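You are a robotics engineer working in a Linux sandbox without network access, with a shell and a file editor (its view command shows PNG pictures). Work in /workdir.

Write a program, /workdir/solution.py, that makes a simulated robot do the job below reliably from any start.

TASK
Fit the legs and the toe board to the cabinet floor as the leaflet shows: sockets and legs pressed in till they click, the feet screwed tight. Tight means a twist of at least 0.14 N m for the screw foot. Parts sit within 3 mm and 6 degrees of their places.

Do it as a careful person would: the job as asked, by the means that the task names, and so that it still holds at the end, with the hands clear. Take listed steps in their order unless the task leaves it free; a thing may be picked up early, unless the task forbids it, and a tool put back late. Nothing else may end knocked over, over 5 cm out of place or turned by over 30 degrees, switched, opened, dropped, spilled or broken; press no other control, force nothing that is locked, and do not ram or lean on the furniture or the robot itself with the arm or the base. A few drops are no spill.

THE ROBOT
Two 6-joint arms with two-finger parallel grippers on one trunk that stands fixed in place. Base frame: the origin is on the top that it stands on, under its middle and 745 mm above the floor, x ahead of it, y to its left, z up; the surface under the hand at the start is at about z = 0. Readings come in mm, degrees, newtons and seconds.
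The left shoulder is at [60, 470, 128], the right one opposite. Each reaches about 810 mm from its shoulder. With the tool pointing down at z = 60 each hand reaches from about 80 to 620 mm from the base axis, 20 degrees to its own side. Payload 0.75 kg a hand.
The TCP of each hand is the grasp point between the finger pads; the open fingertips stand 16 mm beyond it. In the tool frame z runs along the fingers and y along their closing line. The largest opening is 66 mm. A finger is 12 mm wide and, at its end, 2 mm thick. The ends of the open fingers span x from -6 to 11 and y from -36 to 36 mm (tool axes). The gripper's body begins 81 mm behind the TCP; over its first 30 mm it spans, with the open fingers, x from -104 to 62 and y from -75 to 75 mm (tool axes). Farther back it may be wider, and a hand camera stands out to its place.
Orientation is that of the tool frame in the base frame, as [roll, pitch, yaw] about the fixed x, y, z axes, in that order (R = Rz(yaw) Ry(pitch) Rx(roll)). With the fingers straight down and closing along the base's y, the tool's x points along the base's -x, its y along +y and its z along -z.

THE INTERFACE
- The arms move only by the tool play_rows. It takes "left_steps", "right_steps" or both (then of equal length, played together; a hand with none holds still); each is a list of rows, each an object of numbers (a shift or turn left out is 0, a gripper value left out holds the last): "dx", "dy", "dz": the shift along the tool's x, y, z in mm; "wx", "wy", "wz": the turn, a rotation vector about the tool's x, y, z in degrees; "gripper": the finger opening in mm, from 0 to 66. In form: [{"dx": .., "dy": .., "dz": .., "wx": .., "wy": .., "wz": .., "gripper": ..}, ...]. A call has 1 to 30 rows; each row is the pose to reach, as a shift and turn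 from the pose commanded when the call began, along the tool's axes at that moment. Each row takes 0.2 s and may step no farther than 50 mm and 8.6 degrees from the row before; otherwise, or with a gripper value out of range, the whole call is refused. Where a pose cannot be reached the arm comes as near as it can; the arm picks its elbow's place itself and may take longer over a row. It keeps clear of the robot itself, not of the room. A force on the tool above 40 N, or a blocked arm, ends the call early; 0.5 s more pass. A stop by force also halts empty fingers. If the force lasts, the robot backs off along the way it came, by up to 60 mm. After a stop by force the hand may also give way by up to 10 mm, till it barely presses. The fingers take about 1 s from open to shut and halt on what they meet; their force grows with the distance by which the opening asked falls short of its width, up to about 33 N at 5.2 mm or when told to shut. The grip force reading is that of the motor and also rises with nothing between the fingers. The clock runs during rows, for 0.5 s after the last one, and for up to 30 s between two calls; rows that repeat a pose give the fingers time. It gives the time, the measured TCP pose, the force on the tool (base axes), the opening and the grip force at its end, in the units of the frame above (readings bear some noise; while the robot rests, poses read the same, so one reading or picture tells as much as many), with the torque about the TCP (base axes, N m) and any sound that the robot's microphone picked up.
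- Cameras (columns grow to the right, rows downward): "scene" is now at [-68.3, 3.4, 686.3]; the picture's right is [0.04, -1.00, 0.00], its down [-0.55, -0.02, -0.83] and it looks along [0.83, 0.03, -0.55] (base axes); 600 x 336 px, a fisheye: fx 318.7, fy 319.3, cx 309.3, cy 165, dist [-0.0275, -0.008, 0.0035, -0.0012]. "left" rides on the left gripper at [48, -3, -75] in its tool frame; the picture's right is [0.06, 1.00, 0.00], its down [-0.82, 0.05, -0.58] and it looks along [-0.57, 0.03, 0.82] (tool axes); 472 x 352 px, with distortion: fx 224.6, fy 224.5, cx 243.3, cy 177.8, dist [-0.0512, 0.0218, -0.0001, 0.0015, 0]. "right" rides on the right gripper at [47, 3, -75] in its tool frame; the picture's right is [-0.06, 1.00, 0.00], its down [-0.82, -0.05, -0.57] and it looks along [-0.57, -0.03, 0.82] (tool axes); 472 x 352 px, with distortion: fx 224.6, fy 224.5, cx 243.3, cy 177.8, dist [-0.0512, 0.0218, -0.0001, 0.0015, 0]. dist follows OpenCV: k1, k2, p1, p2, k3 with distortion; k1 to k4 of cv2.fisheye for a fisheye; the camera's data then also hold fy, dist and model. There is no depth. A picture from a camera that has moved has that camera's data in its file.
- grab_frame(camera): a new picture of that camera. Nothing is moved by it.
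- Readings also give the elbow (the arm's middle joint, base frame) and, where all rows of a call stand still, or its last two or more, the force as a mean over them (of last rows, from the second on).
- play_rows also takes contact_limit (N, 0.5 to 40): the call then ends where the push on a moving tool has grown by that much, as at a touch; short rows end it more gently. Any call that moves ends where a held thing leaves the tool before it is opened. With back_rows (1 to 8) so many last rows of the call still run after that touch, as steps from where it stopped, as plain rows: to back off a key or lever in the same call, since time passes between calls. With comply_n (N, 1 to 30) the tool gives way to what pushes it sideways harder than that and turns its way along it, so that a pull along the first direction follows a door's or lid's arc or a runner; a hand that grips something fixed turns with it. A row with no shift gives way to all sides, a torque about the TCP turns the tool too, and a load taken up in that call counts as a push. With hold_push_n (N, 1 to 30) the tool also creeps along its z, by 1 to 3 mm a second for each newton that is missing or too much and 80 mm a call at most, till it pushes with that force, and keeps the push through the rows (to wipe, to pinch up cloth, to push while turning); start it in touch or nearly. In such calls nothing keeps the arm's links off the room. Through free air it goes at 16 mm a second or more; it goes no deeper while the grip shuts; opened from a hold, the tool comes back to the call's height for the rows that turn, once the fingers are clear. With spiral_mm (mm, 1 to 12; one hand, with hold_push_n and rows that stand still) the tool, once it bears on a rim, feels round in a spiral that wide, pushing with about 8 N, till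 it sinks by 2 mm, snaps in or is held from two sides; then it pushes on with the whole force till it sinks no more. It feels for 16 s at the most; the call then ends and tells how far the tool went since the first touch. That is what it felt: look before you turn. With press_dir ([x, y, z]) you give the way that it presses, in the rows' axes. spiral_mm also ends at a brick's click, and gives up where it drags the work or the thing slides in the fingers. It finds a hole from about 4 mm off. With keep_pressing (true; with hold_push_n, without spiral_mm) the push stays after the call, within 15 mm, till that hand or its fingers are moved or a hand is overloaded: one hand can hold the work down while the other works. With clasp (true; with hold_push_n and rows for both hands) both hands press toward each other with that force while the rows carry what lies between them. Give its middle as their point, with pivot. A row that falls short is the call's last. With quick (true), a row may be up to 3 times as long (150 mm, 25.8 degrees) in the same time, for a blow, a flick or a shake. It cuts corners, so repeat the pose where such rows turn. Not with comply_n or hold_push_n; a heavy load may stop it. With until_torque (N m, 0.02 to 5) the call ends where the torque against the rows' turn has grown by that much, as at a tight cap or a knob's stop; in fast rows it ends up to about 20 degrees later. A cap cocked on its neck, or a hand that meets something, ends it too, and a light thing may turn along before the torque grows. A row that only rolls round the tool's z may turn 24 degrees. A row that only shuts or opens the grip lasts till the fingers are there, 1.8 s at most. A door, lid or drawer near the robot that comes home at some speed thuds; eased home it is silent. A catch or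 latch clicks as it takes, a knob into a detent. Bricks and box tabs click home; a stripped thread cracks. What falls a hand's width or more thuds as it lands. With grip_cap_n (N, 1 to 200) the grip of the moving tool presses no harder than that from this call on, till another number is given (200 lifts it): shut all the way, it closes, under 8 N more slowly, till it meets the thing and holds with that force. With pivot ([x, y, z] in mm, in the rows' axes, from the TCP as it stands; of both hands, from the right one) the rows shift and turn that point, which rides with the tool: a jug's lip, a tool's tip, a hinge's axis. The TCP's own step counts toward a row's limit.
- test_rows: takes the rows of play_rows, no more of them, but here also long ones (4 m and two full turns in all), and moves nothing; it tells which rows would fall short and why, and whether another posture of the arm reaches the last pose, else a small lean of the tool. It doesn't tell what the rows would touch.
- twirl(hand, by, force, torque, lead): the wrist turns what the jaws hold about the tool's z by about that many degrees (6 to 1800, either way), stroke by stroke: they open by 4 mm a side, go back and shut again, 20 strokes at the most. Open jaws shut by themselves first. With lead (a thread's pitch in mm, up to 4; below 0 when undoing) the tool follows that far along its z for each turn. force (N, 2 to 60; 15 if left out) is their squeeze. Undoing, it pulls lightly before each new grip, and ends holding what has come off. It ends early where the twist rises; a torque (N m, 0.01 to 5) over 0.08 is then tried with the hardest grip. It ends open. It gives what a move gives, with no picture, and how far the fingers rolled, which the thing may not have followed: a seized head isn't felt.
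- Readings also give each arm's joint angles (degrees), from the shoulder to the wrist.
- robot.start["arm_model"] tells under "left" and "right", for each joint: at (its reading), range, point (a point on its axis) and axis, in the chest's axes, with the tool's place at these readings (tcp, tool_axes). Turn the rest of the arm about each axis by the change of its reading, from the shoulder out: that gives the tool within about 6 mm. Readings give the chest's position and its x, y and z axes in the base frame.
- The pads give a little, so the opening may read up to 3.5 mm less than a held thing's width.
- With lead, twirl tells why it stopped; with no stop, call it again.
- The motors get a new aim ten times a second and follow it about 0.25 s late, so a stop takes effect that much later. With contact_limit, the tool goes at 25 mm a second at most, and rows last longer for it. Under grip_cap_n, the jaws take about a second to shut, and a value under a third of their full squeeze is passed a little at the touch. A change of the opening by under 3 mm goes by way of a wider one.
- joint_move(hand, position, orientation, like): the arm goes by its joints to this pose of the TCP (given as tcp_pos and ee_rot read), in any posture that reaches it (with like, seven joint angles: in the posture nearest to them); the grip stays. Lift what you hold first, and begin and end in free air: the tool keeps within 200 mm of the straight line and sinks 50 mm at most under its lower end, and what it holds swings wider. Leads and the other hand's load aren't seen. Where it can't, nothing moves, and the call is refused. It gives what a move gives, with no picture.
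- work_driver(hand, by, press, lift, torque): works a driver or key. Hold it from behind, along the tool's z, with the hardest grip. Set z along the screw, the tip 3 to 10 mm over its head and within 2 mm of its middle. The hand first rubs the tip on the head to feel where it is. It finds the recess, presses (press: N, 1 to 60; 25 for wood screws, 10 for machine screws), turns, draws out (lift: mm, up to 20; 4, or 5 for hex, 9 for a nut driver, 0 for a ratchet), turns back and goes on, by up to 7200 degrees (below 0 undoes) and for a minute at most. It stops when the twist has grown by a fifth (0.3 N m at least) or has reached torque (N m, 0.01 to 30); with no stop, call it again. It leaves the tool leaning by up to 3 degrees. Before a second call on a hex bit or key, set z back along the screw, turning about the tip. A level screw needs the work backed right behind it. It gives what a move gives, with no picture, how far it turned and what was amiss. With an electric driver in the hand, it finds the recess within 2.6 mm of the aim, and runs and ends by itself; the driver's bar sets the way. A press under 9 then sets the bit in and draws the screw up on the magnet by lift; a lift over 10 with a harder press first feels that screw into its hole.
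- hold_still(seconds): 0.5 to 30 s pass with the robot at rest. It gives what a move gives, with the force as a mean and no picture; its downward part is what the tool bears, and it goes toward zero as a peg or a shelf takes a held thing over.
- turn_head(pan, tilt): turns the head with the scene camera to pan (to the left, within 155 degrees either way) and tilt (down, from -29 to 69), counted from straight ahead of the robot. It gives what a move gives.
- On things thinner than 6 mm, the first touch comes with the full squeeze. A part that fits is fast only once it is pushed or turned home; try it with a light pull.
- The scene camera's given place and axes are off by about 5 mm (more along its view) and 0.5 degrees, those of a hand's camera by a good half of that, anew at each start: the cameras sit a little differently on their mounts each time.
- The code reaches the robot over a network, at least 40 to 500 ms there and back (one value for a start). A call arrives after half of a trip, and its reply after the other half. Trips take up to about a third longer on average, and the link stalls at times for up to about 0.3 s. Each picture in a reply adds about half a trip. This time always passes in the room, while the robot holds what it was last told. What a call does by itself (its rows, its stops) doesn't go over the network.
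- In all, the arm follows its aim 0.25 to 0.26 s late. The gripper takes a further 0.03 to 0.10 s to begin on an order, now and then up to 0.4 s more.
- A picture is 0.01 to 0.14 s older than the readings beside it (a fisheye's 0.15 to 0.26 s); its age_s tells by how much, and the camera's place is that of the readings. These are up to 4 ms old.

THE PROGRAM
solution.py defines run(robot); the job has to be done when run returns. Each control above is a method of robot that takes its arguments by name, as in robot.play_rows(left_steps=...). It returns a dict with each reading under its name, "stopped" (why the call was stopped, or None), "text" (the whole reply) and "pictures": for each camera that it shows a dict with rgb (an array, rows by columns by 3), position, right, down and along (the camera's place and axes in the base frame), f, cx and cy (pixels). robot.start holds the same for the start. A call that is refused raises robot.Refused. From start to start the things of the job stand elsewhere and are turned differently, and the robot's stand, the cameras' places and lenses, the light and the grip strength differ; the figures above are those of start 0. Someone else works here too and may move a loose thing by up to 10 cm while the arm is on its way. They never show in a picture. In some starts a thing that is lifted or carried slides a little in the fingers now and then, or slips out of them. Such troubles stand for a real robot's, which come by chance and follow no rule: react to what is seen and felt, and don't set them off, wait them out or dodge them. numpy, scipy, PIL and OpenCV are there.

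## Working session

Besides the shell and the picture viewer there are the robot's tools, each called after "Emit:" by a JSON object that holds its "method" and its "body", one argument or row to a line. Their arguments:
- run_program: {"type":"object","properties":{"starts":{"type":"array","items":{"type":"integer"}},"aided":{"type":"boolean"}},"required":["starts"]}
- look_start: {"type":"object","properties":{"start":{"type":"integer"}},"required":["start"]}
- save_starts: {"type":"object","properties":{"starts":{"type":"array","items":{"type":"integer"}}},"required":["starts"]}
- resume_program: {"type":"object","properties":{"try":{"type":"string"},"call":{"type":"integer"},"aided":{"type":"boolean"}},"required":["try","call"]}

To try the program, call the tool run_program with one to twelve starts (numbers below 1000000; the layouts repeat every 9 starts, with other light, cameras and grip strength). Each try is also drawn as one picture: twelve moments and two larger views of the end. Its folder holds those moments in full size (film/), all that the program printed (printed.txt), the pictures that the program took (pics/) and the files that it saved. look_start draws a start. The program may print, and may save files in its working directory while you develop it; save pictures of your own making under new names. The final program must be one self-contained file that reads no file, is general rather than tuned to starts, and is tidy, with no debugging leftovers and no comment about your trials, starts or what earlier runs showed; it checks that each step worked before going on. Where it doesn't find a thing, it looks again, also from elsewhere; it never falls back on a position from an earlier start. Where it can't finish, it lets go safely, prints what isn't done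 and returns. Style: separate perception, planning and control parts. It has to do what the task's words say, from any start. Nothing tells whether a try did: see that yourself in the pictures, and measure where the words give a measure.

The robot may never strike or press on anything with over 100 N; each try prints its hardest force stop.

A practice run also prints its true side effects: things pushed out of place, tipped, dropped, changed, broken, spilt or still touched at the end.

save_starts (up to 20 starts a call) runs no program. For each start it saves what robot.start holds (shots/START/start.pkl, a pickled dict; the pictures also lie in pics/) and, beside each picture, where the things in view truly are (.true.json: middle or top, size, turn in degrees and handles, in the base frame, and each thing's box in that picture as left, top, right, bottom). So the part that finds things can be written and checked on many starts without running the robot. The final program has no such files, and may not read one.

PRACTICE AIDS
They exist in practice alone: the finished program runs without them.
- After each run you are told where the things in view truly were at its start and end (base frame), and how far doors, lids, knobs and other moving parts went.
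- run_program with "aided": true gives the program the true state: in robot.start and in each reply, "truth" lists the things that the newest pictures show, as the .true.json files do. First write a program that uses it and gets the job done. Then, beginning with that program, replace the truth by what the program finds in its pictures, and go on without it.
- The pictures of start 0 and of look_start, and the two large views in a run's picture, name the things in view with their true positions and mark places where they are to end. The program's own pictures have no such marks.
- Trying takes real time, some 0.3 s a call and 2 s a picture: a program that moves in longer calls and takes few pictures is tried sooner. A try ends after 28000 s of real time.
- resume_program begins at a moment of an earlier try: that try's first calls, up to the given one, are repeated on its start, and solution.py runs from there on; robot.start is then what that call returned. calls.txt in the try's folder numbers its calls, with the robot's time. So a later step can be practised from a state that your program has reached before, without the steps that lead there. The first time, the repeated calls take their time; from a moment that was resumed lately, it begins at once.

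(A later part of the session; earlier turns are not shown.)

```bash
cd /workdir && ls && wc -l src/*.py dev/*.py && cat mk.sh
```

```text
dev
m.png
m2.png
mk.sh
pics
runs
shots
solution.py
src
start0
tools_montage.py
    94 src/a_geom.py
   163 src/b_shapes.py
   230 src/c_view.py
    98 src/d_kit.py
   197 src/e_search.py
   117 src/f_kin.py
   283 src/g_plan.py
   191 src/h_arm.py
   323 src/i_skills.py
    55 src/j_job.py
    69 dev/ba.py
    21 dev/base.py
    24 dev/cam.py
    22 dev/e1.py
    44 dev/e2.py
    64 dev/fing.py
    60 dev/harness.py
    31 dev/kin.py
     6 dev/lib.py
    93 dev/mock.py
    63 dev/model.py
    10 dev/mont.py
    10 dev/plot.py
    13 dev/t1.py
    28 dev/t10.py
    12 dev/t11.py
    81 dev/t12.py
    28 dev/t13.py
    14 dev/t14.py
     9 dev/t15.py
    11 dev/t16.py
    24 dev/t2.py
     9 dev/t20.py
    22 dev/t21.py
    29 dev/t22.py
    19 dev/t23.py
    22 dev/t24.py
    10 dev/t25.py
    22 dev/t3.py
    48 dev/t4.py
    27 dev/t5.py
    20 dev/t6.py
    12 dev/t7.py
     8 dev/t8.py
     8 dev/t9.py
    63 dev/trace.py
     9 dev/v1.py
     6 dev/v2.py
    13 dev/v3.py
    36 dev/x1.py
    17 dev/x2.py
    25 dev/x3.py
   105 dev/x4.py
    44 dev/x5.py
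     6 dev/x6.py
    14 dev/x7.py
   118 dev/xlib.py
     9 dev/xw.py
  3209 total
#!/bin/sh
# usage: mk.sh extra files...
cd /workdir && cat src/*.py dev/harness.py dev/trace.py "$@" > solution.py && python3 -c "import ast;ast.parse(open('/workdir/solution.py').read())"
```

```bash
cd /workdir && cat src/a_geom.py src/h_arm.py
```

```text
import itertools
import math
import typing

import cv2
import numpy as np
from scipy.spatial.transform import Rotation

# ======================================================================================
# Geometry (mm and radians unless a name says degrees; poses are 4 x 4 matrices)
# ======================================================================================

AHEAD, LEFT, UP = np.eye(3)


class Trouble(Exception):
    """A step did not go as planned."""


def unit(v):
    v = np.asarray(v, float)
    return v / np.maximum(np.linalg.norm(v, axis=-1, keepdims=True), 1e-12)


def rot(v):
    return cv2.Rodrigues(np.asarray(v, float).reshape(3))[0]


def rot_log(R):
    return Rotation.from_matrix(R).as_rotvec()


def rot_z(angle):
    return rot([0, 0, angle])


def pose(p=(0, 0, 0), R=None):
    T = np.eye(4)
    T[:3, 3] = p
    if R is not None:
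        T[:3, :3] = R
    return T


def inverse(T):
    return pose(-T[:3, :3].T @ T[:3, 3], T[:3, :3].T)


def apply(T, points):
    return np.asarray(points, float) @ T[:3, :3].T + T[:3, 3]


def shifted(T, shift):
    return pose(T[:3, 3] + shift, T[:3, :3])


def turned(T, R, about):
    """The pose T turned by R about a point."""
    return pose(about + R @ (T[:3, 3] - about), R @ T[:3, :3])


def nudged(T, twist):
    """The pose T shifted by twist[:3] and turned about its own origin by twist[3:]."""
    return pose(T[:3, 3] + twist[:3], rot(twist[3:]) @ T[:3, :3])


def gap(A, B):
    """The twist that takes B to A."""
    return np.r_[A[:3, 3] - B[:3, 3], rot_log(A[:3, :3] @ B[:3, :3].T)]


def yaw_of(T):
    return math.atan2(T[1, 0], T[0, 0])


def lean_of(T):
    return math.acos(min(1.0, T[2, 2]))


def wrap(angle, period=2 * math.pi):
    return (angle + period / 2) % period - period / 2


def swing(a, b):
    """The shortest turn that takes direction a to direction b."""
    axis = np.cross(unit(a), unit(b))
    return rot(unit(axis) * math.atan2(np.linalg.norm(axis), unit(a) @ unit(b)))


def spread(shift, degrees):
    """Standard deviations of a twist."""
    return np.r_[np.broadcast_to(shift, 3), np.radians(np.broadcast_to(degrees, 3))]




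# ======================================================================================
# Control: one arm
# ======================================================================================

class Arm:
    """Moves an arm to true poses. aim holds the commanded joint angles, which lead the read ones (q) by sag and friction.

    load is the part in the fingers, and hold its pose in the tool's frame.
    """

    SAG = np.radians([0.22, 0.2, 0.22, 0.9, 0.45, 5.0])  # per N m
    PLAY = np.radians([0.085, 0.115, 0.1, 0.13, 0.18, 0.08])
    PLAY_UNDER_LOAD = np.radians([0, 0.1, 0.08, 0, 0, 0])  # per N m

    def __init__(self, robot, hand):
        self.robot, self.hand = robot, hand
        self.chain = Chain(robot.start, hand)
        self.signs = np.ones(6) if hand == "left" else np.array([-1, 1, 1, -1, 1, -1])
        self.load, self.hold, self.sounds = None, None, []
        self.take(robot.start)
        self.aim, self.in_step = self.q.copy(), False
        self.bias, self.heading = np.zeros((2, 6)), np.zeros(6, int)
        self.read_mount = inverse(self.read_pose) @ View(robot.start["pictures"][hand]).T
        self.mount, self.seen_at = self.read_mount.copy(), None

    @property
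    def T(self):
        return self.chain.tool(self.q)

    def take(self, reply):
        hand = self.hand
        self.opening, self.stopped = reply[hand + "_grip_width"], reply.get("stopped")
        self.force, self.moment = np.array(reply[hand + "_wrist_force"]), np.array(reply[hand + "_moment"])
        angles = Rotation.from_euler("xyz", reply[hand + "_ee_rot"], degrees=True)
        self.read_pose = pose(reply[hand + "_tcp_pos"], angles.as_matrix())
        self.q = self.sharpened(self.signs * np.radians(reply[hand + "_joint angles"])[JOINTS], self.read_pose)
        if reply.get("heard"):
            self.sounds.append(str(reply["heard"]))
        if self.load is not None:
            self.load.T = self.T @ self.hold

    def heard(self, *words):
        return any(word in sound for word in words for sound in self.sounds)

    def sharpened(self, q, T):
        """The rounded joint readings q, brought into line with the read pose T."""
        now, J = self.chain.jacobian(q)
        J = J * LEVER[:, None]
        return q + np.linalg.solve(J.T @ J + 900 * np.eye(6), J.T @ (gap(T, now) * LEVER))

    def lag(self, q, heading):
        """Reading minus command for joints that come to rest at q; heading is 1 for those that rose, else 0."""
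        load = self.chain.weight_torques(q)
        play = self.PLAY + self.PLAY_UNDER_LOAD * np.abs(load)
        return self.SAG * load + (1 - 2 * heading) * play + self.bias[heading, np.arange(6)]

    def yielding(self, q, force):
        """How much the commands must lead the readings for the tool to push with a force."""
        return self.SAG * (self.chain.jacobian(q)[1][:3].T @ force) / 1000

    def paced(self, aims):
        """The commands, with more between them wherever a row would be too long."""
        rows, waiting = [self.aim], list(aims)[::-1]
        while waiting:
            step = gap(self.chain.links(waiting[-1])[0], self.chain.links(rows[-1])[0])
            if np.linalg.norm(step[:3]) > 46 or np.linalg.norm(step[3:]) > math.radians(8.3):
                waiting.append((rows[-1] + waiting[-1]) / 2)
            else:
                rows.append(waiting.pop())
        return rows[1:]

    def send(self, aims, grip=None, **options):
        """Plays commanded joint angles as rows. A stop that was not asked for is a trouble."""
        aims = self.paced(aims)
        for first in range(0, len(aims), 30):
            origin, rows = inverse(self.chain.links(self.aim)[0]), []
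            for aim in aims[first:first + 30]:
                step = origin @ self.chain.links(aim)[0]
                values = np.r_[step[:3, 3], np.degrees(rot_log(step[:3, :3]))].round(4).tolist()
                rows.append(dict(zip(("dx", "dy", "dz", "wx", "wy", "wz"), values)))
                if grip is not None:
                    rows[-1]["gripper"] = float(grip)
            try:
                self.take(self.robot.play_rows(**{self.hand + "_steps": rows}, **options))
            except self.robot.Refused as refusal:
                self.in_step = False
                raise Trouble(f"the {self.hand} arm refused a move: {refusal}") from None
            self.aim = aims[first + len(rows) - 1].copy()
            if self.stopped:
                self.aim, self.in_step = self.q.copy(), False
                if not options:
                    raise Trouble(f"the {self.hand} arm {self.stopped}")
                return

    def ease_to(self, aim, rows=3):
        self.send([*np.linspace(self.aim, aim, rows + 1)[1:], aim])

    def follow(self, path, grip=None, rest=1, force=None, **options):
        """Takes the joints through the readings in path, pushing with a force. In free air it learns how they lag."""
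        aims, expected = [self.aim], self.q
        for q in path:
            moving = np.abs(q - expected) > 3e-4
            self.heading = np.where(moving, q > expected, self.heading).astype(int)
            aim = q - self.lag(q, self.heading)
            aims.append(np.where(moving, aim, aims[-1]) if force is None else aim + self.yielding(q, force))
            expected = np.where(moving, q, expected)
        far = np.abs(path[-1] - self.q) > 0.02
        self.send(aims[1:] + aims[-1:] * rest, grip, **options)
        if force is None and rest and self.in_step:
            self.bias[self.heading, np.arange(6)] += 0.15 * far * np.clip(self.q - path[-1], -0.01, 0.01)

    def postures(self, poses):
        path = self.chain.solve(np.array(poses))
        if not np.isfinite(path).all():
            raise Trouble(f"the {self.hand} arm cannot reach {poses[-1][:3, 3].round()}")
        return path

    def line(self, start, goal, stride):
        twist = gap(goal, start)
        count = 1 + int(max(np.linalg.norm(twist[:3]), 230 * np.linalg.norm(twist[3:])) / stride)
        return list(self.postures([nudged(start, twist * (i + 1) / count) for i in range(count)]))

    def glide(self, goal, stride=10.0, **options):
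        self.follow(self.line(self.T, goal, stride), **options)

    def settle(self, goal, across, height, point=PAD, tries=4):
        """Corrects the arm till a point of the tool is near enough to where it is at the goal."""
        for _ in range(tries):
            miss = apply(goal, point) - apply(self.T, point)
            if np.hypot(*miss[:2]) < across and abs(miss[2]) < height:
                break
            if miss[2] > height:
                above = shifted(goal, 7 * UP)
                self.follow(self.line(self.T, above, 6) + self.line(above, shifted(goal, 0.5 * UP), 3))
            else:
                miss[2] *= miss[2] < -height / 2
                J = self.chain.jacobian(self.q)[1]
                self.ease_to(self.aim + np.linalg.solve(J.T @ (J * LEVER[:, None] ** 2) + 400 * np.eye(6), J[:3].T @ miss), 1)

    def bear(self, goal, push, rows=3):
        """Commands the tool down to the goal, and beyond by as much as makes it push with so many newtons."""
        q, deeper = self.postures([goal, shifted(goal, -5 * UP)])
        self.heading = (deeper > q).astype(int)
        lag = self.lag(q, self.heading)
        lag[[0, 3, 5]] = (self.SAG * self.chain.weight_torques(q))[[0, 3, 5]]
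        self.ease_to(q - lag + self.yielding(q, -push * UP), rows)

    def relax(self):
        """Takes all push off the tool."""
        self.ease_to(self.q - self.SAG * self.chain.weight_torques(self.q))

    def grip(self, opening):
        self.send([self.aim] * 2, opening)

    def resync(self):
        """In free air, commands the pose where the arm rests, so that the command is known again after a stop."""
        T, like = self.chain.links(self.q)[0], np.insert(np.degrees(self.q * self.signs), 2, 0.0)
        angles = Rotation.from_matrix(T[:3, :3]).as_euler("xyz", degrees=True)
        self.aim = self.q.copy()
        try:
            self.take(self.robot.joint_move(hand=self.hand, position=T[:3, 3].tolist(), orientation=angles.tolist(),
                                            like=like.tolist()))
            self.in_step = not self.stopped
        except self.robot.Refused:
            self.in_step = False

    def picture(self):
        """A picture of the hand camera, placed where the kinematics put it."""
        view = View(self.robot.grab_frame(camera=self.hand)["pictures"][self.hand])
        self.q = self.sharpened(self.q, view.T @ inverse(self.read_mount))
        view.T = self.T @ self.mount
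        mask_fingers(view, self.mount, self.opening)
        return view

    def set_mount(self, mount):
        """Takes a better mount of the camera, and keeps the camera where it was known to be."""
        tip = self.chain.ends()[1] @ self.mount @ inverse(mount)
        self.chain.errors[6:12], self.mount = gap(tip, np.eye(4)), mount

    def look(self, scene, free=(), draws=1000):
        """Fits a new picture to the landmarks and the free things. A good fit also corrects the kinematics."""
        view, T = self.picture(), self.T
        self.chain.drift(1e3 if self.seen_at is None else np.linalg.norm(gap(T, self.seen_at) * LEVER))
        self.seen_at = T
        wanted = scene.landmarks() + list(free)
        fit = Fit(view, scene.things(), self.chain.tool_cov(self.q), free, wanted, T[:3, 3]).solve(draws)
        if fit.support()[0] > 0.4:
            self.chain.learn(self.q, view.T @ inverse(self.mount), fit.cov[:6, :6])
        return fit
```

```bash
cd /workdir && cat src/i_skills.py
```

```text
# ======================================================================================
# Control: looking, carrying and putting in
# ======================================================================================

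WORK_AREA = ((-230, -520), (210, 510))  # round the panel, in its axes
LOOSENESS = {"socket": spread(0.6, (1, 1, 0)), "leg": spread(0.6, (1.2, 1.2, 0)), "clip": spread(0.8, (1, 1, 2))}
TIGHTENING = 0.22  # N m, with a margin over the 0.14 that is asked


class Lost(Trouble):
    """A part is not where it was thought to be."""


class Worker:
    """The robot's skills. Each checks its outcome and raises Trouble if that is wrong."""

    def __init__(self, robot):
        self.robot, self.scene = robot, Scene()
        self.arms = {hand: Arm(robot, hand) for hand in ("right", "left")}
        self.planner = Planner(self.scene, {hand: arm.chain for hand, arm in self.arms.items()})
        self.parked = set()

    # ----- free moves -----

    def go(self, arm, goal, opening=None, lowest=0.0):
        if not arm.in_step:
            arm.resync()
        load = [] if arm.load is None else [apply(arm.hold, arm.load.shape.skin)]
        width = arm.opening if opening is None else max(opening, arm.opening)
        path = self.planner.route(arm.hand, arm.q, goal, width, self.scene.things(arm.load), load, lowest)
        self.parked.discard(arm.hand)
        last = np.linspace(path[-2] if len(path) > 1 else arm.q, path[-1], 3)[1:]
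        arm.follow([*path[:-1], *last], opening, rest=2)

    def park(self, arm, lowest=0.0):
        if arm.hand not in self.parked:
            azimuth = math.radians(15) * np.sign(arm.chain.shoulder[1])
            point = arm.chain.shoulder * [1, 1, 0] + rot_z(azimuth) @ [340, 0, 240]
            self.go(arm, leaning(point, azimuth, math.radians(15)), lowest=lowest)
            self.parked.add(arm.hand)

    def use(self, hand):
        """The arm of that hand, with the other one out of its way."""
        for other in self.arms.values():
            if other.hand != hand:
                self.park(other)
        return self.arms[hand]

    # ----- looking -----

    def head_view(self, pan, tilt):
        self.robot.turn_head(pan=float(pan), tilt=float(np.clip(tilt, -29, 69)))
        self.robot.hold_still(seconds=0.5)
        view = View(self.robot.grab_frame(camera="scene")["pictures"]["scene"])
        for arm in self.arms.values():
            middles, radii = arm_balls(arm.chain, arm.q, arm.opening)
            view.hide(np.vstack([middles, arm.chain.shoulder - 60 * UP]), np.r_[radii + 20, 120])
        return view

    def overview(self, pan=0.0, tilt=0.0):
        """A head picture of the bench, aligned to the jig."""
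        toward = self.scene.frame[:3, 3] - self.robot.start["pictures"]["scene"]["position"]
        view = self.head_view(math.degrees(math.atan2(toward[1], toward[0])) + pan,
                              math.degrees(math.atan2(-toward[2], np.hypot(*toward[:2]))) + 7 + tilt)
        Fit(view, self.scene.things(), np.diag(spread(10, 0.8) ** 2), wanted=self.scene.landmarks()).solve(2000)
        return view

    def work_area(self):
        corners = apply(self.scene.frame, [(*xy, 0) for xy in itertools.product(*zip(*WORK_AREA))])[:, :2]
        return corners.min(0), corners.max(0)

    def survey(self):
        """Finds the jig, the leaflet's easel and the parts."""
        scene = self.scene
        for arm in self.arms.values():
            self.park(arm, lowest=310)
        views = (self.head_view(pan, tilt) for tilt in (55, 40) for pan in (0, 30, -30))
        frame = next((T for T in map(find_panel, views) if T is not None), None)
        if frame is None:
            raise Trouble("the panel is not to be seen")
        scene.jig = jig_at(frame)
        for pan, tilt in ((0, 0), (12, 6), (-12, -6)):
            if not scene.easels or self.missing():
                view = self.overview(pan, tilt)
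                finder = Finder(view, scene.jig, scene.easels + scene.parts)
                easels = finder.find({"easel": 1 - len(scene.easels)}, ((50, -500), (400, 500)))
                parts = finder.find(self.missing(), self.work_area())
                scene.easels, scene.parts = scene.easels + easels, scene.parts + parts
                for thing in easels + parts:
                    refit(view, scene.things(), thing, (0, math.pi) if thing in easels else (0,))

    def missing(self):
        lacking = {kind: count - sum(part.kind == kind for part in self.scene.parts) for kind, count in KIT.items()}
        return {kind: count for kind, count in lacking.items() if count > 0}

    def calibrate(self, hand):
        """Shows the hand camera the jig from several sides, to learn where the fingers truly are."""
        arm, side = self.use(hand), np.sign(self.arms[hand].chain.shoulder[1])
        tour = [((-100, 230, 170), -15, 0), ((-80, 140, 140), 45, 8), ((10, 150, 130), -30, 32), ((-40, 50, 110), 10, 42),
                ((-60, 260, 150), 20, 15), ((40, 230, 140), 0, 30), ((-90, 180, 150), -40, 5)]
        views = []
        for point, azimuth, tilt in tour:
            point = apply(self.scene.frame, np.multiply(point, [1, side, 1]))
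            azimuth = math.atan2(*(point - arm.chain.shoulder)[1::-1]) + side * math.radians(azimuth)
            goal = leaning(point, azimuth, math.radians(tilt))
            if len(views) < 4 and np.isfinite(effort(arm.chain, goal[None], OPEN, self.scene.things())[0]):
                self.go(arm, goal, OPEN, lowest=0 if views else 220)
                fit = arm.look(self.scene, draws=4000)
                if fit.support()[0] > 0.4:
                    views.append((fit.view, arm.opening))
                    arm.set_mount(fit_mount(views, arm.read_mount))
        if len(views) < 3:
            raise Trouble(f"the {hand} hand's camera does not recognise the jig")

    def spot(self, arm, part, doubt=None):
        """Refits a part that the fingers do not hold."""
        before, part.doubt = part.T, part.doubt if doubt is None else doubt
        for widen in (1, 2.5):
            part.T, part.doubt = before, part.doubt * widen
            support, count = arm.look(self.scene, [part], 1500).support(part)
            if support > SEEN and count > 15:
                part.doubt = np.minimum(part.doubt, spread(1.5, 2))
                return
        part.T = before
        raise Lost(f"the {part.kind} is not to be seen at {before[:3, 3].round()}")

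    def inspect(self, arm, hosts=()):
        """Refits the part in the fingers, together with those it is to go into."""
        part, before = arm.load, [host.T for host in hosts]
        for doubt in (spread(1.5, 2.5), spread(4, 10)):
            part.T, part.doubt = arm.T @ arm.hold, doubt
            for host, T in zip(hosts, before):
                host.T, host.doubt = T, LOOSENESS[host.kind]
            if arm.look(self.scene, [part, *hosts]).support(part)[0] > SEEN:
                arm.hold = inverse(arm.T) @ part.T
                return
        raise Lost(f"the {part.kind} is not to be seen in the fingers")

    # ----- taking and letting go -----

    def clasp(self, arm, part, goal):
        """From above, brings the open fingers to the goal and shuts them on the part."""
        handling = HANDLING[part.kind]
        arm.glide(shifted(goal, 2 * UP))
        arm.settle(goal, 1.3, 1.8)
        hold = inverse(arm.T) @ part.T
        arm.grip(0)
        if not handling.width - 4.5 < arm.opening < handling.width + 10:
            raise Trouble(f"the fingers shut to {arm.opening:.0f} mm on the {part.kind}")
        hold[1, 3] -= apply(hold, handling.pinch * UP)[1]
        arm.load, arm.hold, arm.sounds = part, hold, []

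    def reach_for(self, arm, part, grasp):
        """Goes over a part, finds it and grips it."""
        handling = HANDLING[part.kind]
        for _ in range(3):
            expected = part.p.copy()
            self.go(arm, shifted(part.T @ grasp, handling.rise * UP), handling.opening)
            self.spot(arm, part)
            if np.linalg.norm(part.p - expected) < 7:
                break
        self.clasp(arm, part, part.T @ grasp)

    def pick(self, arm, part, grasp):
        self.reach_for(arm, part, grasp)
        arm.glide(shifted(arm.T, HANDLING[part.kind].rise * UP), 8, rest=0)

    def release(self, arm, rise):
        opening = HANDLING[arm.load.kind].opening
        arm.relax()
        arm.load, T = None, arm.T
        arm.grip(opening)
        arm.glide(shifted(T, rise * UP), rest=2)

    def put_down(self, arm, target):
        """Stands the held part on a flat top."""
        part, rise = arm.load, HANDLING[arm.load.kind].rise
        self.go(arm, shifted(target, HOVER * UP) @ inverse(arm.hold))
        self.inspect(arm)
        goal = target @ inverse(arm.hold)
        arm.glide(shifted(goal, 4 * UP), 5)
        arm.bear(shifted(goal, -1.0 * UP), 1.0, 4)
        if part.p[2] > target[2, 3] + 1.5:
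            arm.bear(shifted(goal, -2.0 * UP), 3.0)
        rest = shifted(target, (part.p - target[:3, 3]) * [1, 1, 0])
        self.release(arm, rise)
        tips = part.kind in TIPPING and rest[2, 2] > 0.99
        part.T = rest @ TIPPING[part.kind] if tips else rest
        self.spot(arm, part, resting_doubt(part.kind, part.T, 3))

    # ----- putting in -----

    def start_in(self, arm, target, hosts):
        """Brings the held part over its seat and feels it in."""
        part, handling = arm.load, HANDLING[arm.load.kind]
        self.go(arm, shifted(target, (handling.entry + HOVER) * UP) @ inverse(arm.hold))
        for attempt, offset in enumerate([(0, 0)] * 3 + [(1.5, 0), (-1.5, 0), (0, 1.5), (0, -1.5), (2.8, 0), (-2.8, 0)]):
            if attempt in (0, 2, 5):
                self.inspect(arm, hosts)
            toward = math.atan2(*(target[:3, 3] - arm.chain.shoulder)[1::-1])
            goal = shifted(lined_up(target, hosts), rot_z(toward) @ [*offset, 0]) @ inverse(arm.hold)
            ready = shifted(goal, (handling.entry + 3) * UP)
            arm.glide(ready, 5)
            arm.settle(ready, 0.9, 2.0, apply(arm.hold, handling.tip * UP))
            arm.bear(shifted(goal, (handling.entry - 6) * UP), 2, 4)
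            if part.p[2] - target[2, 3] < handling.entry - (4.5 if part.kind == "board" else 1.8):
                return
            arm.glide(shifted(ready, 6 * UP), 5, rest=2 * (attempt in (1, 4)))
        raise Trouble(f"the {part.kind} does not go in")

    def press(self, arm, goal):
        """Presses the held part home, harder and harder till it clicks."""
        trim = np.zeros(3)
        for push in (3, 8, 14, 20, 26, 31, 34):
            clicked = arm.heard("snap", "click")
            arm.bear(shifted(goal, trim), push)
            trim -= (apply(arm.T, PAD) - apply(goal, PAD)) * [0.8, 0.8, 0]
            if clicked:
                break
        return arm.heard("snap", "click")

    def lower(self, arm, goal, depth):
        """Slides the held part down to the goal, which lies about so much below."""
        trim = np.zeros(3)
        for height in np.linspace(depth, 0, 2 + int(depth / 14))[1:]:
            arm.bear(shifted(goal, trim + height * UP), 1.0)
            trim -= (apply(arm.T, PAD) - apply(goal, PAD)) * [0.5, 0.5, 0]
        for push in (3, 6):
            if (arm.T - goal)[2, 3] > 2.5:
                arm.bear(shifted(goal, trim), push)

    def put_in(self, arm, target, hosts):
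        """Fits the held part at the target, lets go and looks at it."""
        part, handling = arm.load, HANDLING[arm.load.kind]
        self.start_in(arm, target, hosts)
        goal = (lined_up(target, hosts) if part.kind == "board" else target) @ inverse(arm.hold)
        if part.kind in ("socket", "leg"):
            if not self.press(arm, goal):
                raise Trouble(f"the {part.kind} does not click")
        else:
            self.lower(arm, goal, handling.entry - 6)
        self.release(arm, handling.rise)
        part.T = target
        self.spot(arm, part, spread(1.5, (1.5, 1.5, 0 if part.kind in ROUND else 4)))
        if part.p[2] - target[2, 3] > 3:
            raise Trouble(f"the {part.kind} stands too high")

    # ----- turning what is in -----

    def sweep(self, arm, centre, tilt, start, end, sink=0.0, step=7.8, **options):
        """Swings the tool round an upright axis through the centre, from one azimuth to another."""
        shares = np.linspace(0, 1, 2 + int(abs(end - start) / math.radians(step)))[1:]
        poses = [leaning(centre - sink * share * UP, start + (end - start) * share, tilt) for share in shares]
        arm.follow(arm.postures(poses), **options)

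    def stroke(self, arm, centre, tilt, start, end, push=0.0, **options):
        """Grips the foot at the centre, turns it and opens again. Gives the angle turned and whether it was stopped."""
        handling = HANDLING["foot"]
        arm.settle(leaning(centre, start, tilt), 2.0, 2.5, tries=3)
        arm.grip(0)
        if abs(arm.opening - handling.width) > 5:
            raise Trouble(f"the fingers shut to {arm.opening:.0f} mm on the foot")
        if push:
            arm.bear(leaning(centre, start, tilt), push)
        before = arm.T
        self.sweep(arm, centre, tilt, start, end, PITCH * (start - end) / (2 * math.pi), force=-push * UP, **options)
        stopped = bool(arm.stopped)
        angle = start - end + wrap(end - start - math.atan2(*np.cross(before[:3, 1], arm.T[:3, 1])[2:], before[:3, 1] @ arm.T[:3, 1]))
        if push:
            arm.relax()
        arm.grip(handling.opening)
        return angle, stopped

    def screw(self, hole):
        """Turns a foot down in strokes and tightens it. It is pressed meanwhile, or its leg would turn along."""
        foot, seat, handling = self.scene.fitted["foot", hole], self.scene.seat("foot", hole), HANDLING["foot"]
        hand, tilt, start, end = self.planner.strokes(foot, seat)
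        arm, left = self.use(hand), 2 * math.pi * TURNS

        def centre():
            return apply(seat, (TIGHT_SEAT - handling.seat + PITCH * max(left, 0) / (2 * math.pi) + handling.pinch) * UP)

        def approach(azimuth):
            self.go(arm, leaning(centre() + 22 * UP, azimuth, tilt), handling.opening)
            self.spot(arm, foot, spread((2, 2, 3), (1.5, 1.5, 0)))
            arm.glide(leaning(centre(), azimuth, tilt), 6)

        approach(start)
        while left > 0.15:
            last = max(end, start - left - 0.1)
            left -= self.stroke(arm, centre(), tilt, start, last)[0]
            if left > 0.15:
                self.sweep(arm, centre(), tilt, last, start)
        middle, half = (start + end) / 2, min((start - end) / 2, 0.5)
        self.sweep(arm, centre(), tilt, last, middle + half)
        for push in (12, 16, 20, 24, 24, 24):
            tight = self.stroke(arm, centre(), tilt, middle + half, middle - half, push, step=4, until_torque=TIGHTENING)[1]
            if tight:
                break
            self.sweep(arm, centre(), tilt, middle - half, middle + half)
        arm.glide(shifted(arm.T, 25 * UP), rest=2)
        foot.T = shifted(seat, (TIGHT_SEAT - handling.seat) * UP)
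        self.spot(arm, foot, spread((2, 2, 2), (1.5, 1.5, 0)))
        if not tight or foot.p[2] > self.scene.frame[2, 3] + TIGHT_SEAT + 2:
            raise Trouble("the foot is not tight")
        return arm

    def adjust(self, part, target):
        """Grips a part that is in and brings it to a pose close by."""
        move = self.planner.first_move([part], target, direct=True)
        if move is None:
            raise Trouble(f"no hand can shift the {part.kind}")
        arm = self.use(move.hand)
        self.reach_for(arm, part, move.grasp)
        twist = gap(move.target, part.T) * [1, 1, 0, 1, 1, 1]
        count = 2 + int(np.linalg.norm(twist[3:]) / 0.1)
        poses = [nudged(part.T, twist * (i + 1) / count) @ inverse(arm.hold) for i in range(count)]
        arm.follow(arm.postures(poses), force=np.zeros(3))
        arm.settle(poses[-1], 0.8, 5)
        self.release(arm, HANDLING[part.kind].rise)
        self.spot(arm, part, spread(1.5, (1.5, 1.5, 0 if part.kind in ROUND else 4)))
```

```bash
cd /workdir && cat src/j_job.py dev/x7.py dev/harness.py dev/trace.py
```

```text
# ======================================================================================
# The job, in the leaflet's order
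# ======================================================================================

STEPS = ([("socket", hole) for hole in (2, 0, 3, 1)] + [("leg", hole) for hole in (3, 1, 2, 0)]
         + [("clip", hole) for hole in NEAR_HOLES] + [("foot", hole) for hole in (3, 1, 2, 0)] + [("board", 0)])


class Job:
    def __init__(self, robot):
        self.worker = Worker(robot)
        self.scene, self.planner = self.worker.scene, self.worker.planner

    def install(self, kind, hole):
        worker, scene = self.worker, self.scene
        seat = scene.seat(kind, hole)
        for _ in range(4):
            move = self.planner.first_move(scene.loose(kind), seat)
            if move is None:
                raise Trouble(f"no way to bring a {kind} to its place")
            arm = worker.use(move.hand)
            worker.pick(arm, move.part, move.grasp)
            if move.last:
                worker.put_in(arm, move.target, scene.hosts(kind, hole))
                scene.fitted[kind, hole] = move.part
                return
            worker.put_down(arm, move.target)

    def tighten(self, hole):
        worker, scene = self.worker, self.scene
        arm, foot = worker.screw(hole), scene.fitted["foot", hole]
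        clip = scene.fitted.get(("clip", hole))
        if clip is not None:
            clip.doubt = spread(1, (1, 1, 8))
            refit(arm.look(scene).view, scene.things(), clip, np.radians(np.arange(0, 360, 20)))
        upright = shifted(scene.seat("foot", hole), (TIGHT_SEAT - HANDLING["foot"].seat) * UP)
        for _ in range(3):
            if np.hypot(*(foot.p - upright[:3, 3])[:2]) > 1.6:
                worker.adjust(foot, upright)
        for _ in range(3):
            if clip is not None and abs(yaw_of(inverse(scene.frame) @ clip.T)) > math.radians(2.5):
                worker.adjust(clip, scene.seat("clip", hole))

    def run(self, steps=STEPS):
        self.worker.survey()
        for hand in ("left", "right"):
            self.worker.calibrate(hand)
        for kind, hole in steps:
            self.install(kind, hole)
            if kind == "foot":
                self.tighten(hole)
        for arm in self.worker.arms.values():
            self.worker.park(arm)


def main(robot):
    S = lambda *hs: [('socket', h) for h in hs]
    plans = {
        0: [('socket', 1), ('leg', 1), ('clip', 1), ('foot', 1)],
        1: [('socket', 0), ('leg', 0), ('clip', 0), ('foot', 0)],
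        2: [('socket', 3), ('leg', 3), ('foot', 3)],
        6: [('socket', 2), ('leg', 2), ('foot', 2)],
        8: [('socket', 3), ('leg', 3), ('foot', 3)],
        5: S(0, 1) + [('leg', 1), ('leg', 0), ('clip', 0), ('clip', 1), ('board', 0)],
    }
    job = new_job(robot); robot.spy = 1
    job.run(plans[start_no()])


# ---- development harness ----
import pickle as _pk, os as _os, sys as _sys, traceback as _tb, time as _tm
np.set_printoptions(precision=2, suppress=True, linewidth=220)
class Rec:
    def __init__(s, robot):
        s._r = robot; s.start = robot.start; s.Refused = robot.Refused; s.log = []; s.n = 0; s.truth = None; s.t = 0; s.job = None; s.spy = 0
    def __getattr__(s, name):
        if name.startswith('_'): raise AttributeError(name)
        f = getattr(s._r, name)
        def call(**k):
            s.n += 1
            r = f(**k)
            s.t = r.get('time_s', s.t)
            if 'truth' in r and r['truth']: s.truth = r['truth']
            s.log.append((s.n, name, k, {a: b for a, b in r.items() if a != 'text' or r.get('stopped') or r.get('heard')}))
            return r
        return call
    def __getstate__(s): return {}
class _P(_pk.Pickler):
    def persistent_id(s, o):
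        if isinstance(o, Rec): return 'robot'
        if isinstance(o, type) and globals().get(o.__name__) is o and o.__name__ not in ('Rotation',): return 'class:' + o.__name__
        for tab in ('SHAPES', 'JIG'):
            for k, v in globals()[tab].items():
                if o is v: return tab + ':' + k
        if o is PANEL: return 'class:PANEL'
class _U(_pk.Unpickler):
    def persistent_load(s, i):
        if i == 'robot': return s.robot
        a, b = i.split(':')
        return globals()[b] if a == 'class' else globals()[a][b]
def checkpoint(robot, obj, tag=''):
    with open(f'state_{robot.n}.pkl', 'wb') as f: _P(f).dump((robot.n, obj))
def restore(robot, fn):
    with open(fn, 'rb') as f:
        u = _U(f); u.robot = robot; robot.n, obj = u.load()
    return obj
def draw(v, fit, s=2, gam=0.8):
    im = cv2.resize((255 * (np.clip(v.rgb, 0, 255) / 255) ** gam).astype(np.uint8), None, fx=s, fy=s, interpolation=cv2.INTER_CUBIC)
    cs, _ = cv2.findContours(cv2.resize(v.mask.astype(np.uint8), None, fx=s, fy=s), cv2.RETR_LIST, cv2.CHAIN_APPROX_SIMPLE); cv2.drawContours(im, cs, -1, (0, 255, 255), 1)
    for f in (fit if isinstance(fit, list) else [fit]):
        if f is None or f.edges is None or len(f.edges.owner) == 0: continue
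        uv, n = f.edges.in_picture(f.view)
        for p, m in zip(uv, f.matched):
            cv2.circle(im, tuple(int(c) for c in np.round(((p + 0.5) * s - 0.5) * 16)), 20, (0, 255, 0) if m > 0.3 else (255, 0, 0), -1, cv2.LINE_AA, 4)
    return np.ascontiguousarray(im[::-1, ::-1]) if not v.fisheye else im
def shot(robot, fit, tag=''):
    cv2.imwrite(f'fit_{robot.n:04d}{tag}.jpg', draw(fit.view, fit)[:, :, ::-1], [1, 92])
def tw(t): return np.r_[t[:3], np.degrees(t[3:])].round(2)
def run(robot):
    rec = Rec(robot)
    try:
        main(rec)
    except Exception:
        print(_tb.format_exc()[-900:])
    finally:
        print('cpu', round(_tm.process_time()), 'time', rec.t, 'calls', rec.n)
        with open('log.pkl', 'wb') as f: _pk.dump(rec.log, f)


# ---- tracing ----
ROB = [None]; DEPTH = [0]
def now(): return ROB[0].t
def true_of(th):
    """aided: the true origin, yaw and tilt of the part nearest to th, in the program's world"""
    r = ROB[0]; word = {'clip': 'clip', 'socket': 'socket', 'leg': 'cabinet leg', 'foot': 'foot', 'board': 'board'}.get(th.kind)
    c = [t for t in (r.truth or []) if word and word in t['name']]
    if not c or not getattr(r, 'job', None) or not r.job.scene.jig: return ''
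    B = pose((520, 70, 30)) @ inverse(r.job.scene.frame); m = apply(B, th.middle)
    t = min(c, key=lambda t: np.linalg.norm(np.array(t['centre']) - m))
    return f"est-true {(m - t['centre']).round(1)} true {t['centre']} y{t['yaw']} t{t['tilt']}"
def wp(p):
    j = ROB[0].job
    return (apply(pose((520, 70, 30)) @ inverse(j.scene.frame), p) if j.scene.jig else np.asarray(p)).round(1)
def say(*a): print(f'{ROB[0].n:4d} {now():5.0f} ' + ' ' * DEPTH[0] + ' '.join(str(x) for x in a))
def trace(cls, name, before=None, after=None):
    f = getattr(cls, name)
    def g(s, *a, **k):
        if before: say(name, before(s, *a, **k))
        DEPTH[0] += 1
        try: r = f(s, *a, **k)
        except Trouble as e:
            DEPTH[0] -= 1
            if not getattr(e, 'told', 0): say('!!', name, type(e).__name__, e); e.told = 1
            raise
        DEPTH[0] -= 1
        if after: say(name + '>', after(s, r, *a, **k))
        return r
    setattr(cls, name, g)
def pd(th): return f"{th.kind} {wp(th.p)} lean {np.degrees(th.T[:2, 2]).round(1)}" + ('' if th.kind in ROUND else f" yaw {math.degrees(yaw_of(inverse(ROB[0].job.scene.frame) @ th.T)):.1f}")
def look_after(s, fit, scene, free=(), draws=0):
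    shot(ROB[0], fit)
    ROB[0].log.append((ROB[0].n, 'state', {}, dict(hand=s.hand, cam=fit.view.T, tool=s.T, mount=s.mount, opening=s.opening, W=[(t.kind, t.T.copy()) for t in scene.things()], free=[scene.things().index(t) for t in free])))
    return f"{s.hand[0]} {tw(fit.state[:6]).round(1)} sup {fit.support()[0]:.2f}/{fit.support()[1]} " + ' | '.join(f"{pd(t)} sup {fit.support(t)[0]:.2f}/{fit.support(t)[1]} {true_of(t)}" for t in free)
def tool_desc(arm, T):
    d = T[:3, 3] - arm.chain.shoulder
    return f"tilt {math.degrees(math.acos(-T[2, 2])):.0f} daz {math.degrees(wrap(math.atan2(T[1, 1], T[0, 1]) - math.pi / 2 - math.atan2(d[1], d[0]))):.0f}"
trace(Arm, 'look', None, look_after)
trace(Arm, 'settle', None, lambda s, r, goal, a, h, point=PAD, **k: (apply(s.T, point) - apply(goal, point)).round(1))
trace(Arm, 'bear', None, lambda s, r, goal, push, *a: f"{push} miss {(apply(s.T, PAD) - apply(goal, PAD)).round(1)} z {s.load.p[2] if s.load else 0:.1f} F {s.force} w {s.opening} {s.sounds}")
trace(Arm, 'resync', None, lambda s, r: s.in_step)
trace(Worker, 'pick', lambda s, arm, part, grasp: f"{arm.hand} {pd(part)} {tool_desc(arm, part.T @ grasp)}")
trace(Worker, 'clasp', None, lambda s, r, arm, part, goal: f"w {arm.opening} miss {(apply(arm.T, PAD) - apply(goal, PAD)).round(1)}")
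trace(Worker, 'put_down', lambda s, arm, T: f"{wp(T[:3, 3])} {tool_desc(arm, T @ inverse(arm.hold))}")
trace(Worker, 'put_in', lambda s, arm, T, h: f"{wp(T[:3, 3])} {tool_desc(arm, T @ inverse(arm.hold))}")
trace(Worker, 'adjust', lambda s, part, T: pd(part))
trace(Worker, 'screw', lambda s, hole: hole)
trace(Worker, 'survey', None, lambda s, r: f"{s.scene.frame[:3, 3].round()} easel {[wp(e.p) for e in s.scene.easels]} missing {s.missing()}")
trace(Worker, 'calibrate', None, lambda s, r, h: tw(gap(s.arms[h].mount, s.arms[h].read_mount)))
def stroke_after(s, r, arm, centre, tilt, start, end, push=0, **k):
    o = f"{np.degrees([tilt, start, end, r[0]]).round()} push {push} stop {r[1]} miss {(apply(arm.T, PAD) - centre).round(1)} {arm.sounds}"
    if ROB[0].truth and getattr(ROB[0], 'spy', 0):
        ROB[0].grab_frame(camera=arm.hand)
        o += str([(t['name'].split()[-1][:3], t['centre'], t['yaw'], t['tilt']) for t in ROB[0].truth if np.hypot(*(np.array(t['centre']) - wp(centre))[:2]) < 25])
    return o
trace(Worker, 'stroke', None, stroke_after)
trace(Worker, 'sweep', None, lambda s, r, arm, centre, *a, **k: f"miss {(apply(arm.T, PAD) - centre).round(1)} M {arm.moment} F {arm.force} {arm.stopped or ''}")
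trace(Job, 'install', lambda s, k, h: f'==== {k} {h}', lambda s, r, k, h: checkpoint(ROB[0], s, f'{k} {h}') or 'ok')
def start_no(): return int(_os.getcwd().rsplit('start', 1)[1].split('_')[0])
def new_job(robot):
    ROB[0] = robot; robot.job = Job(robot); return robot.job
```

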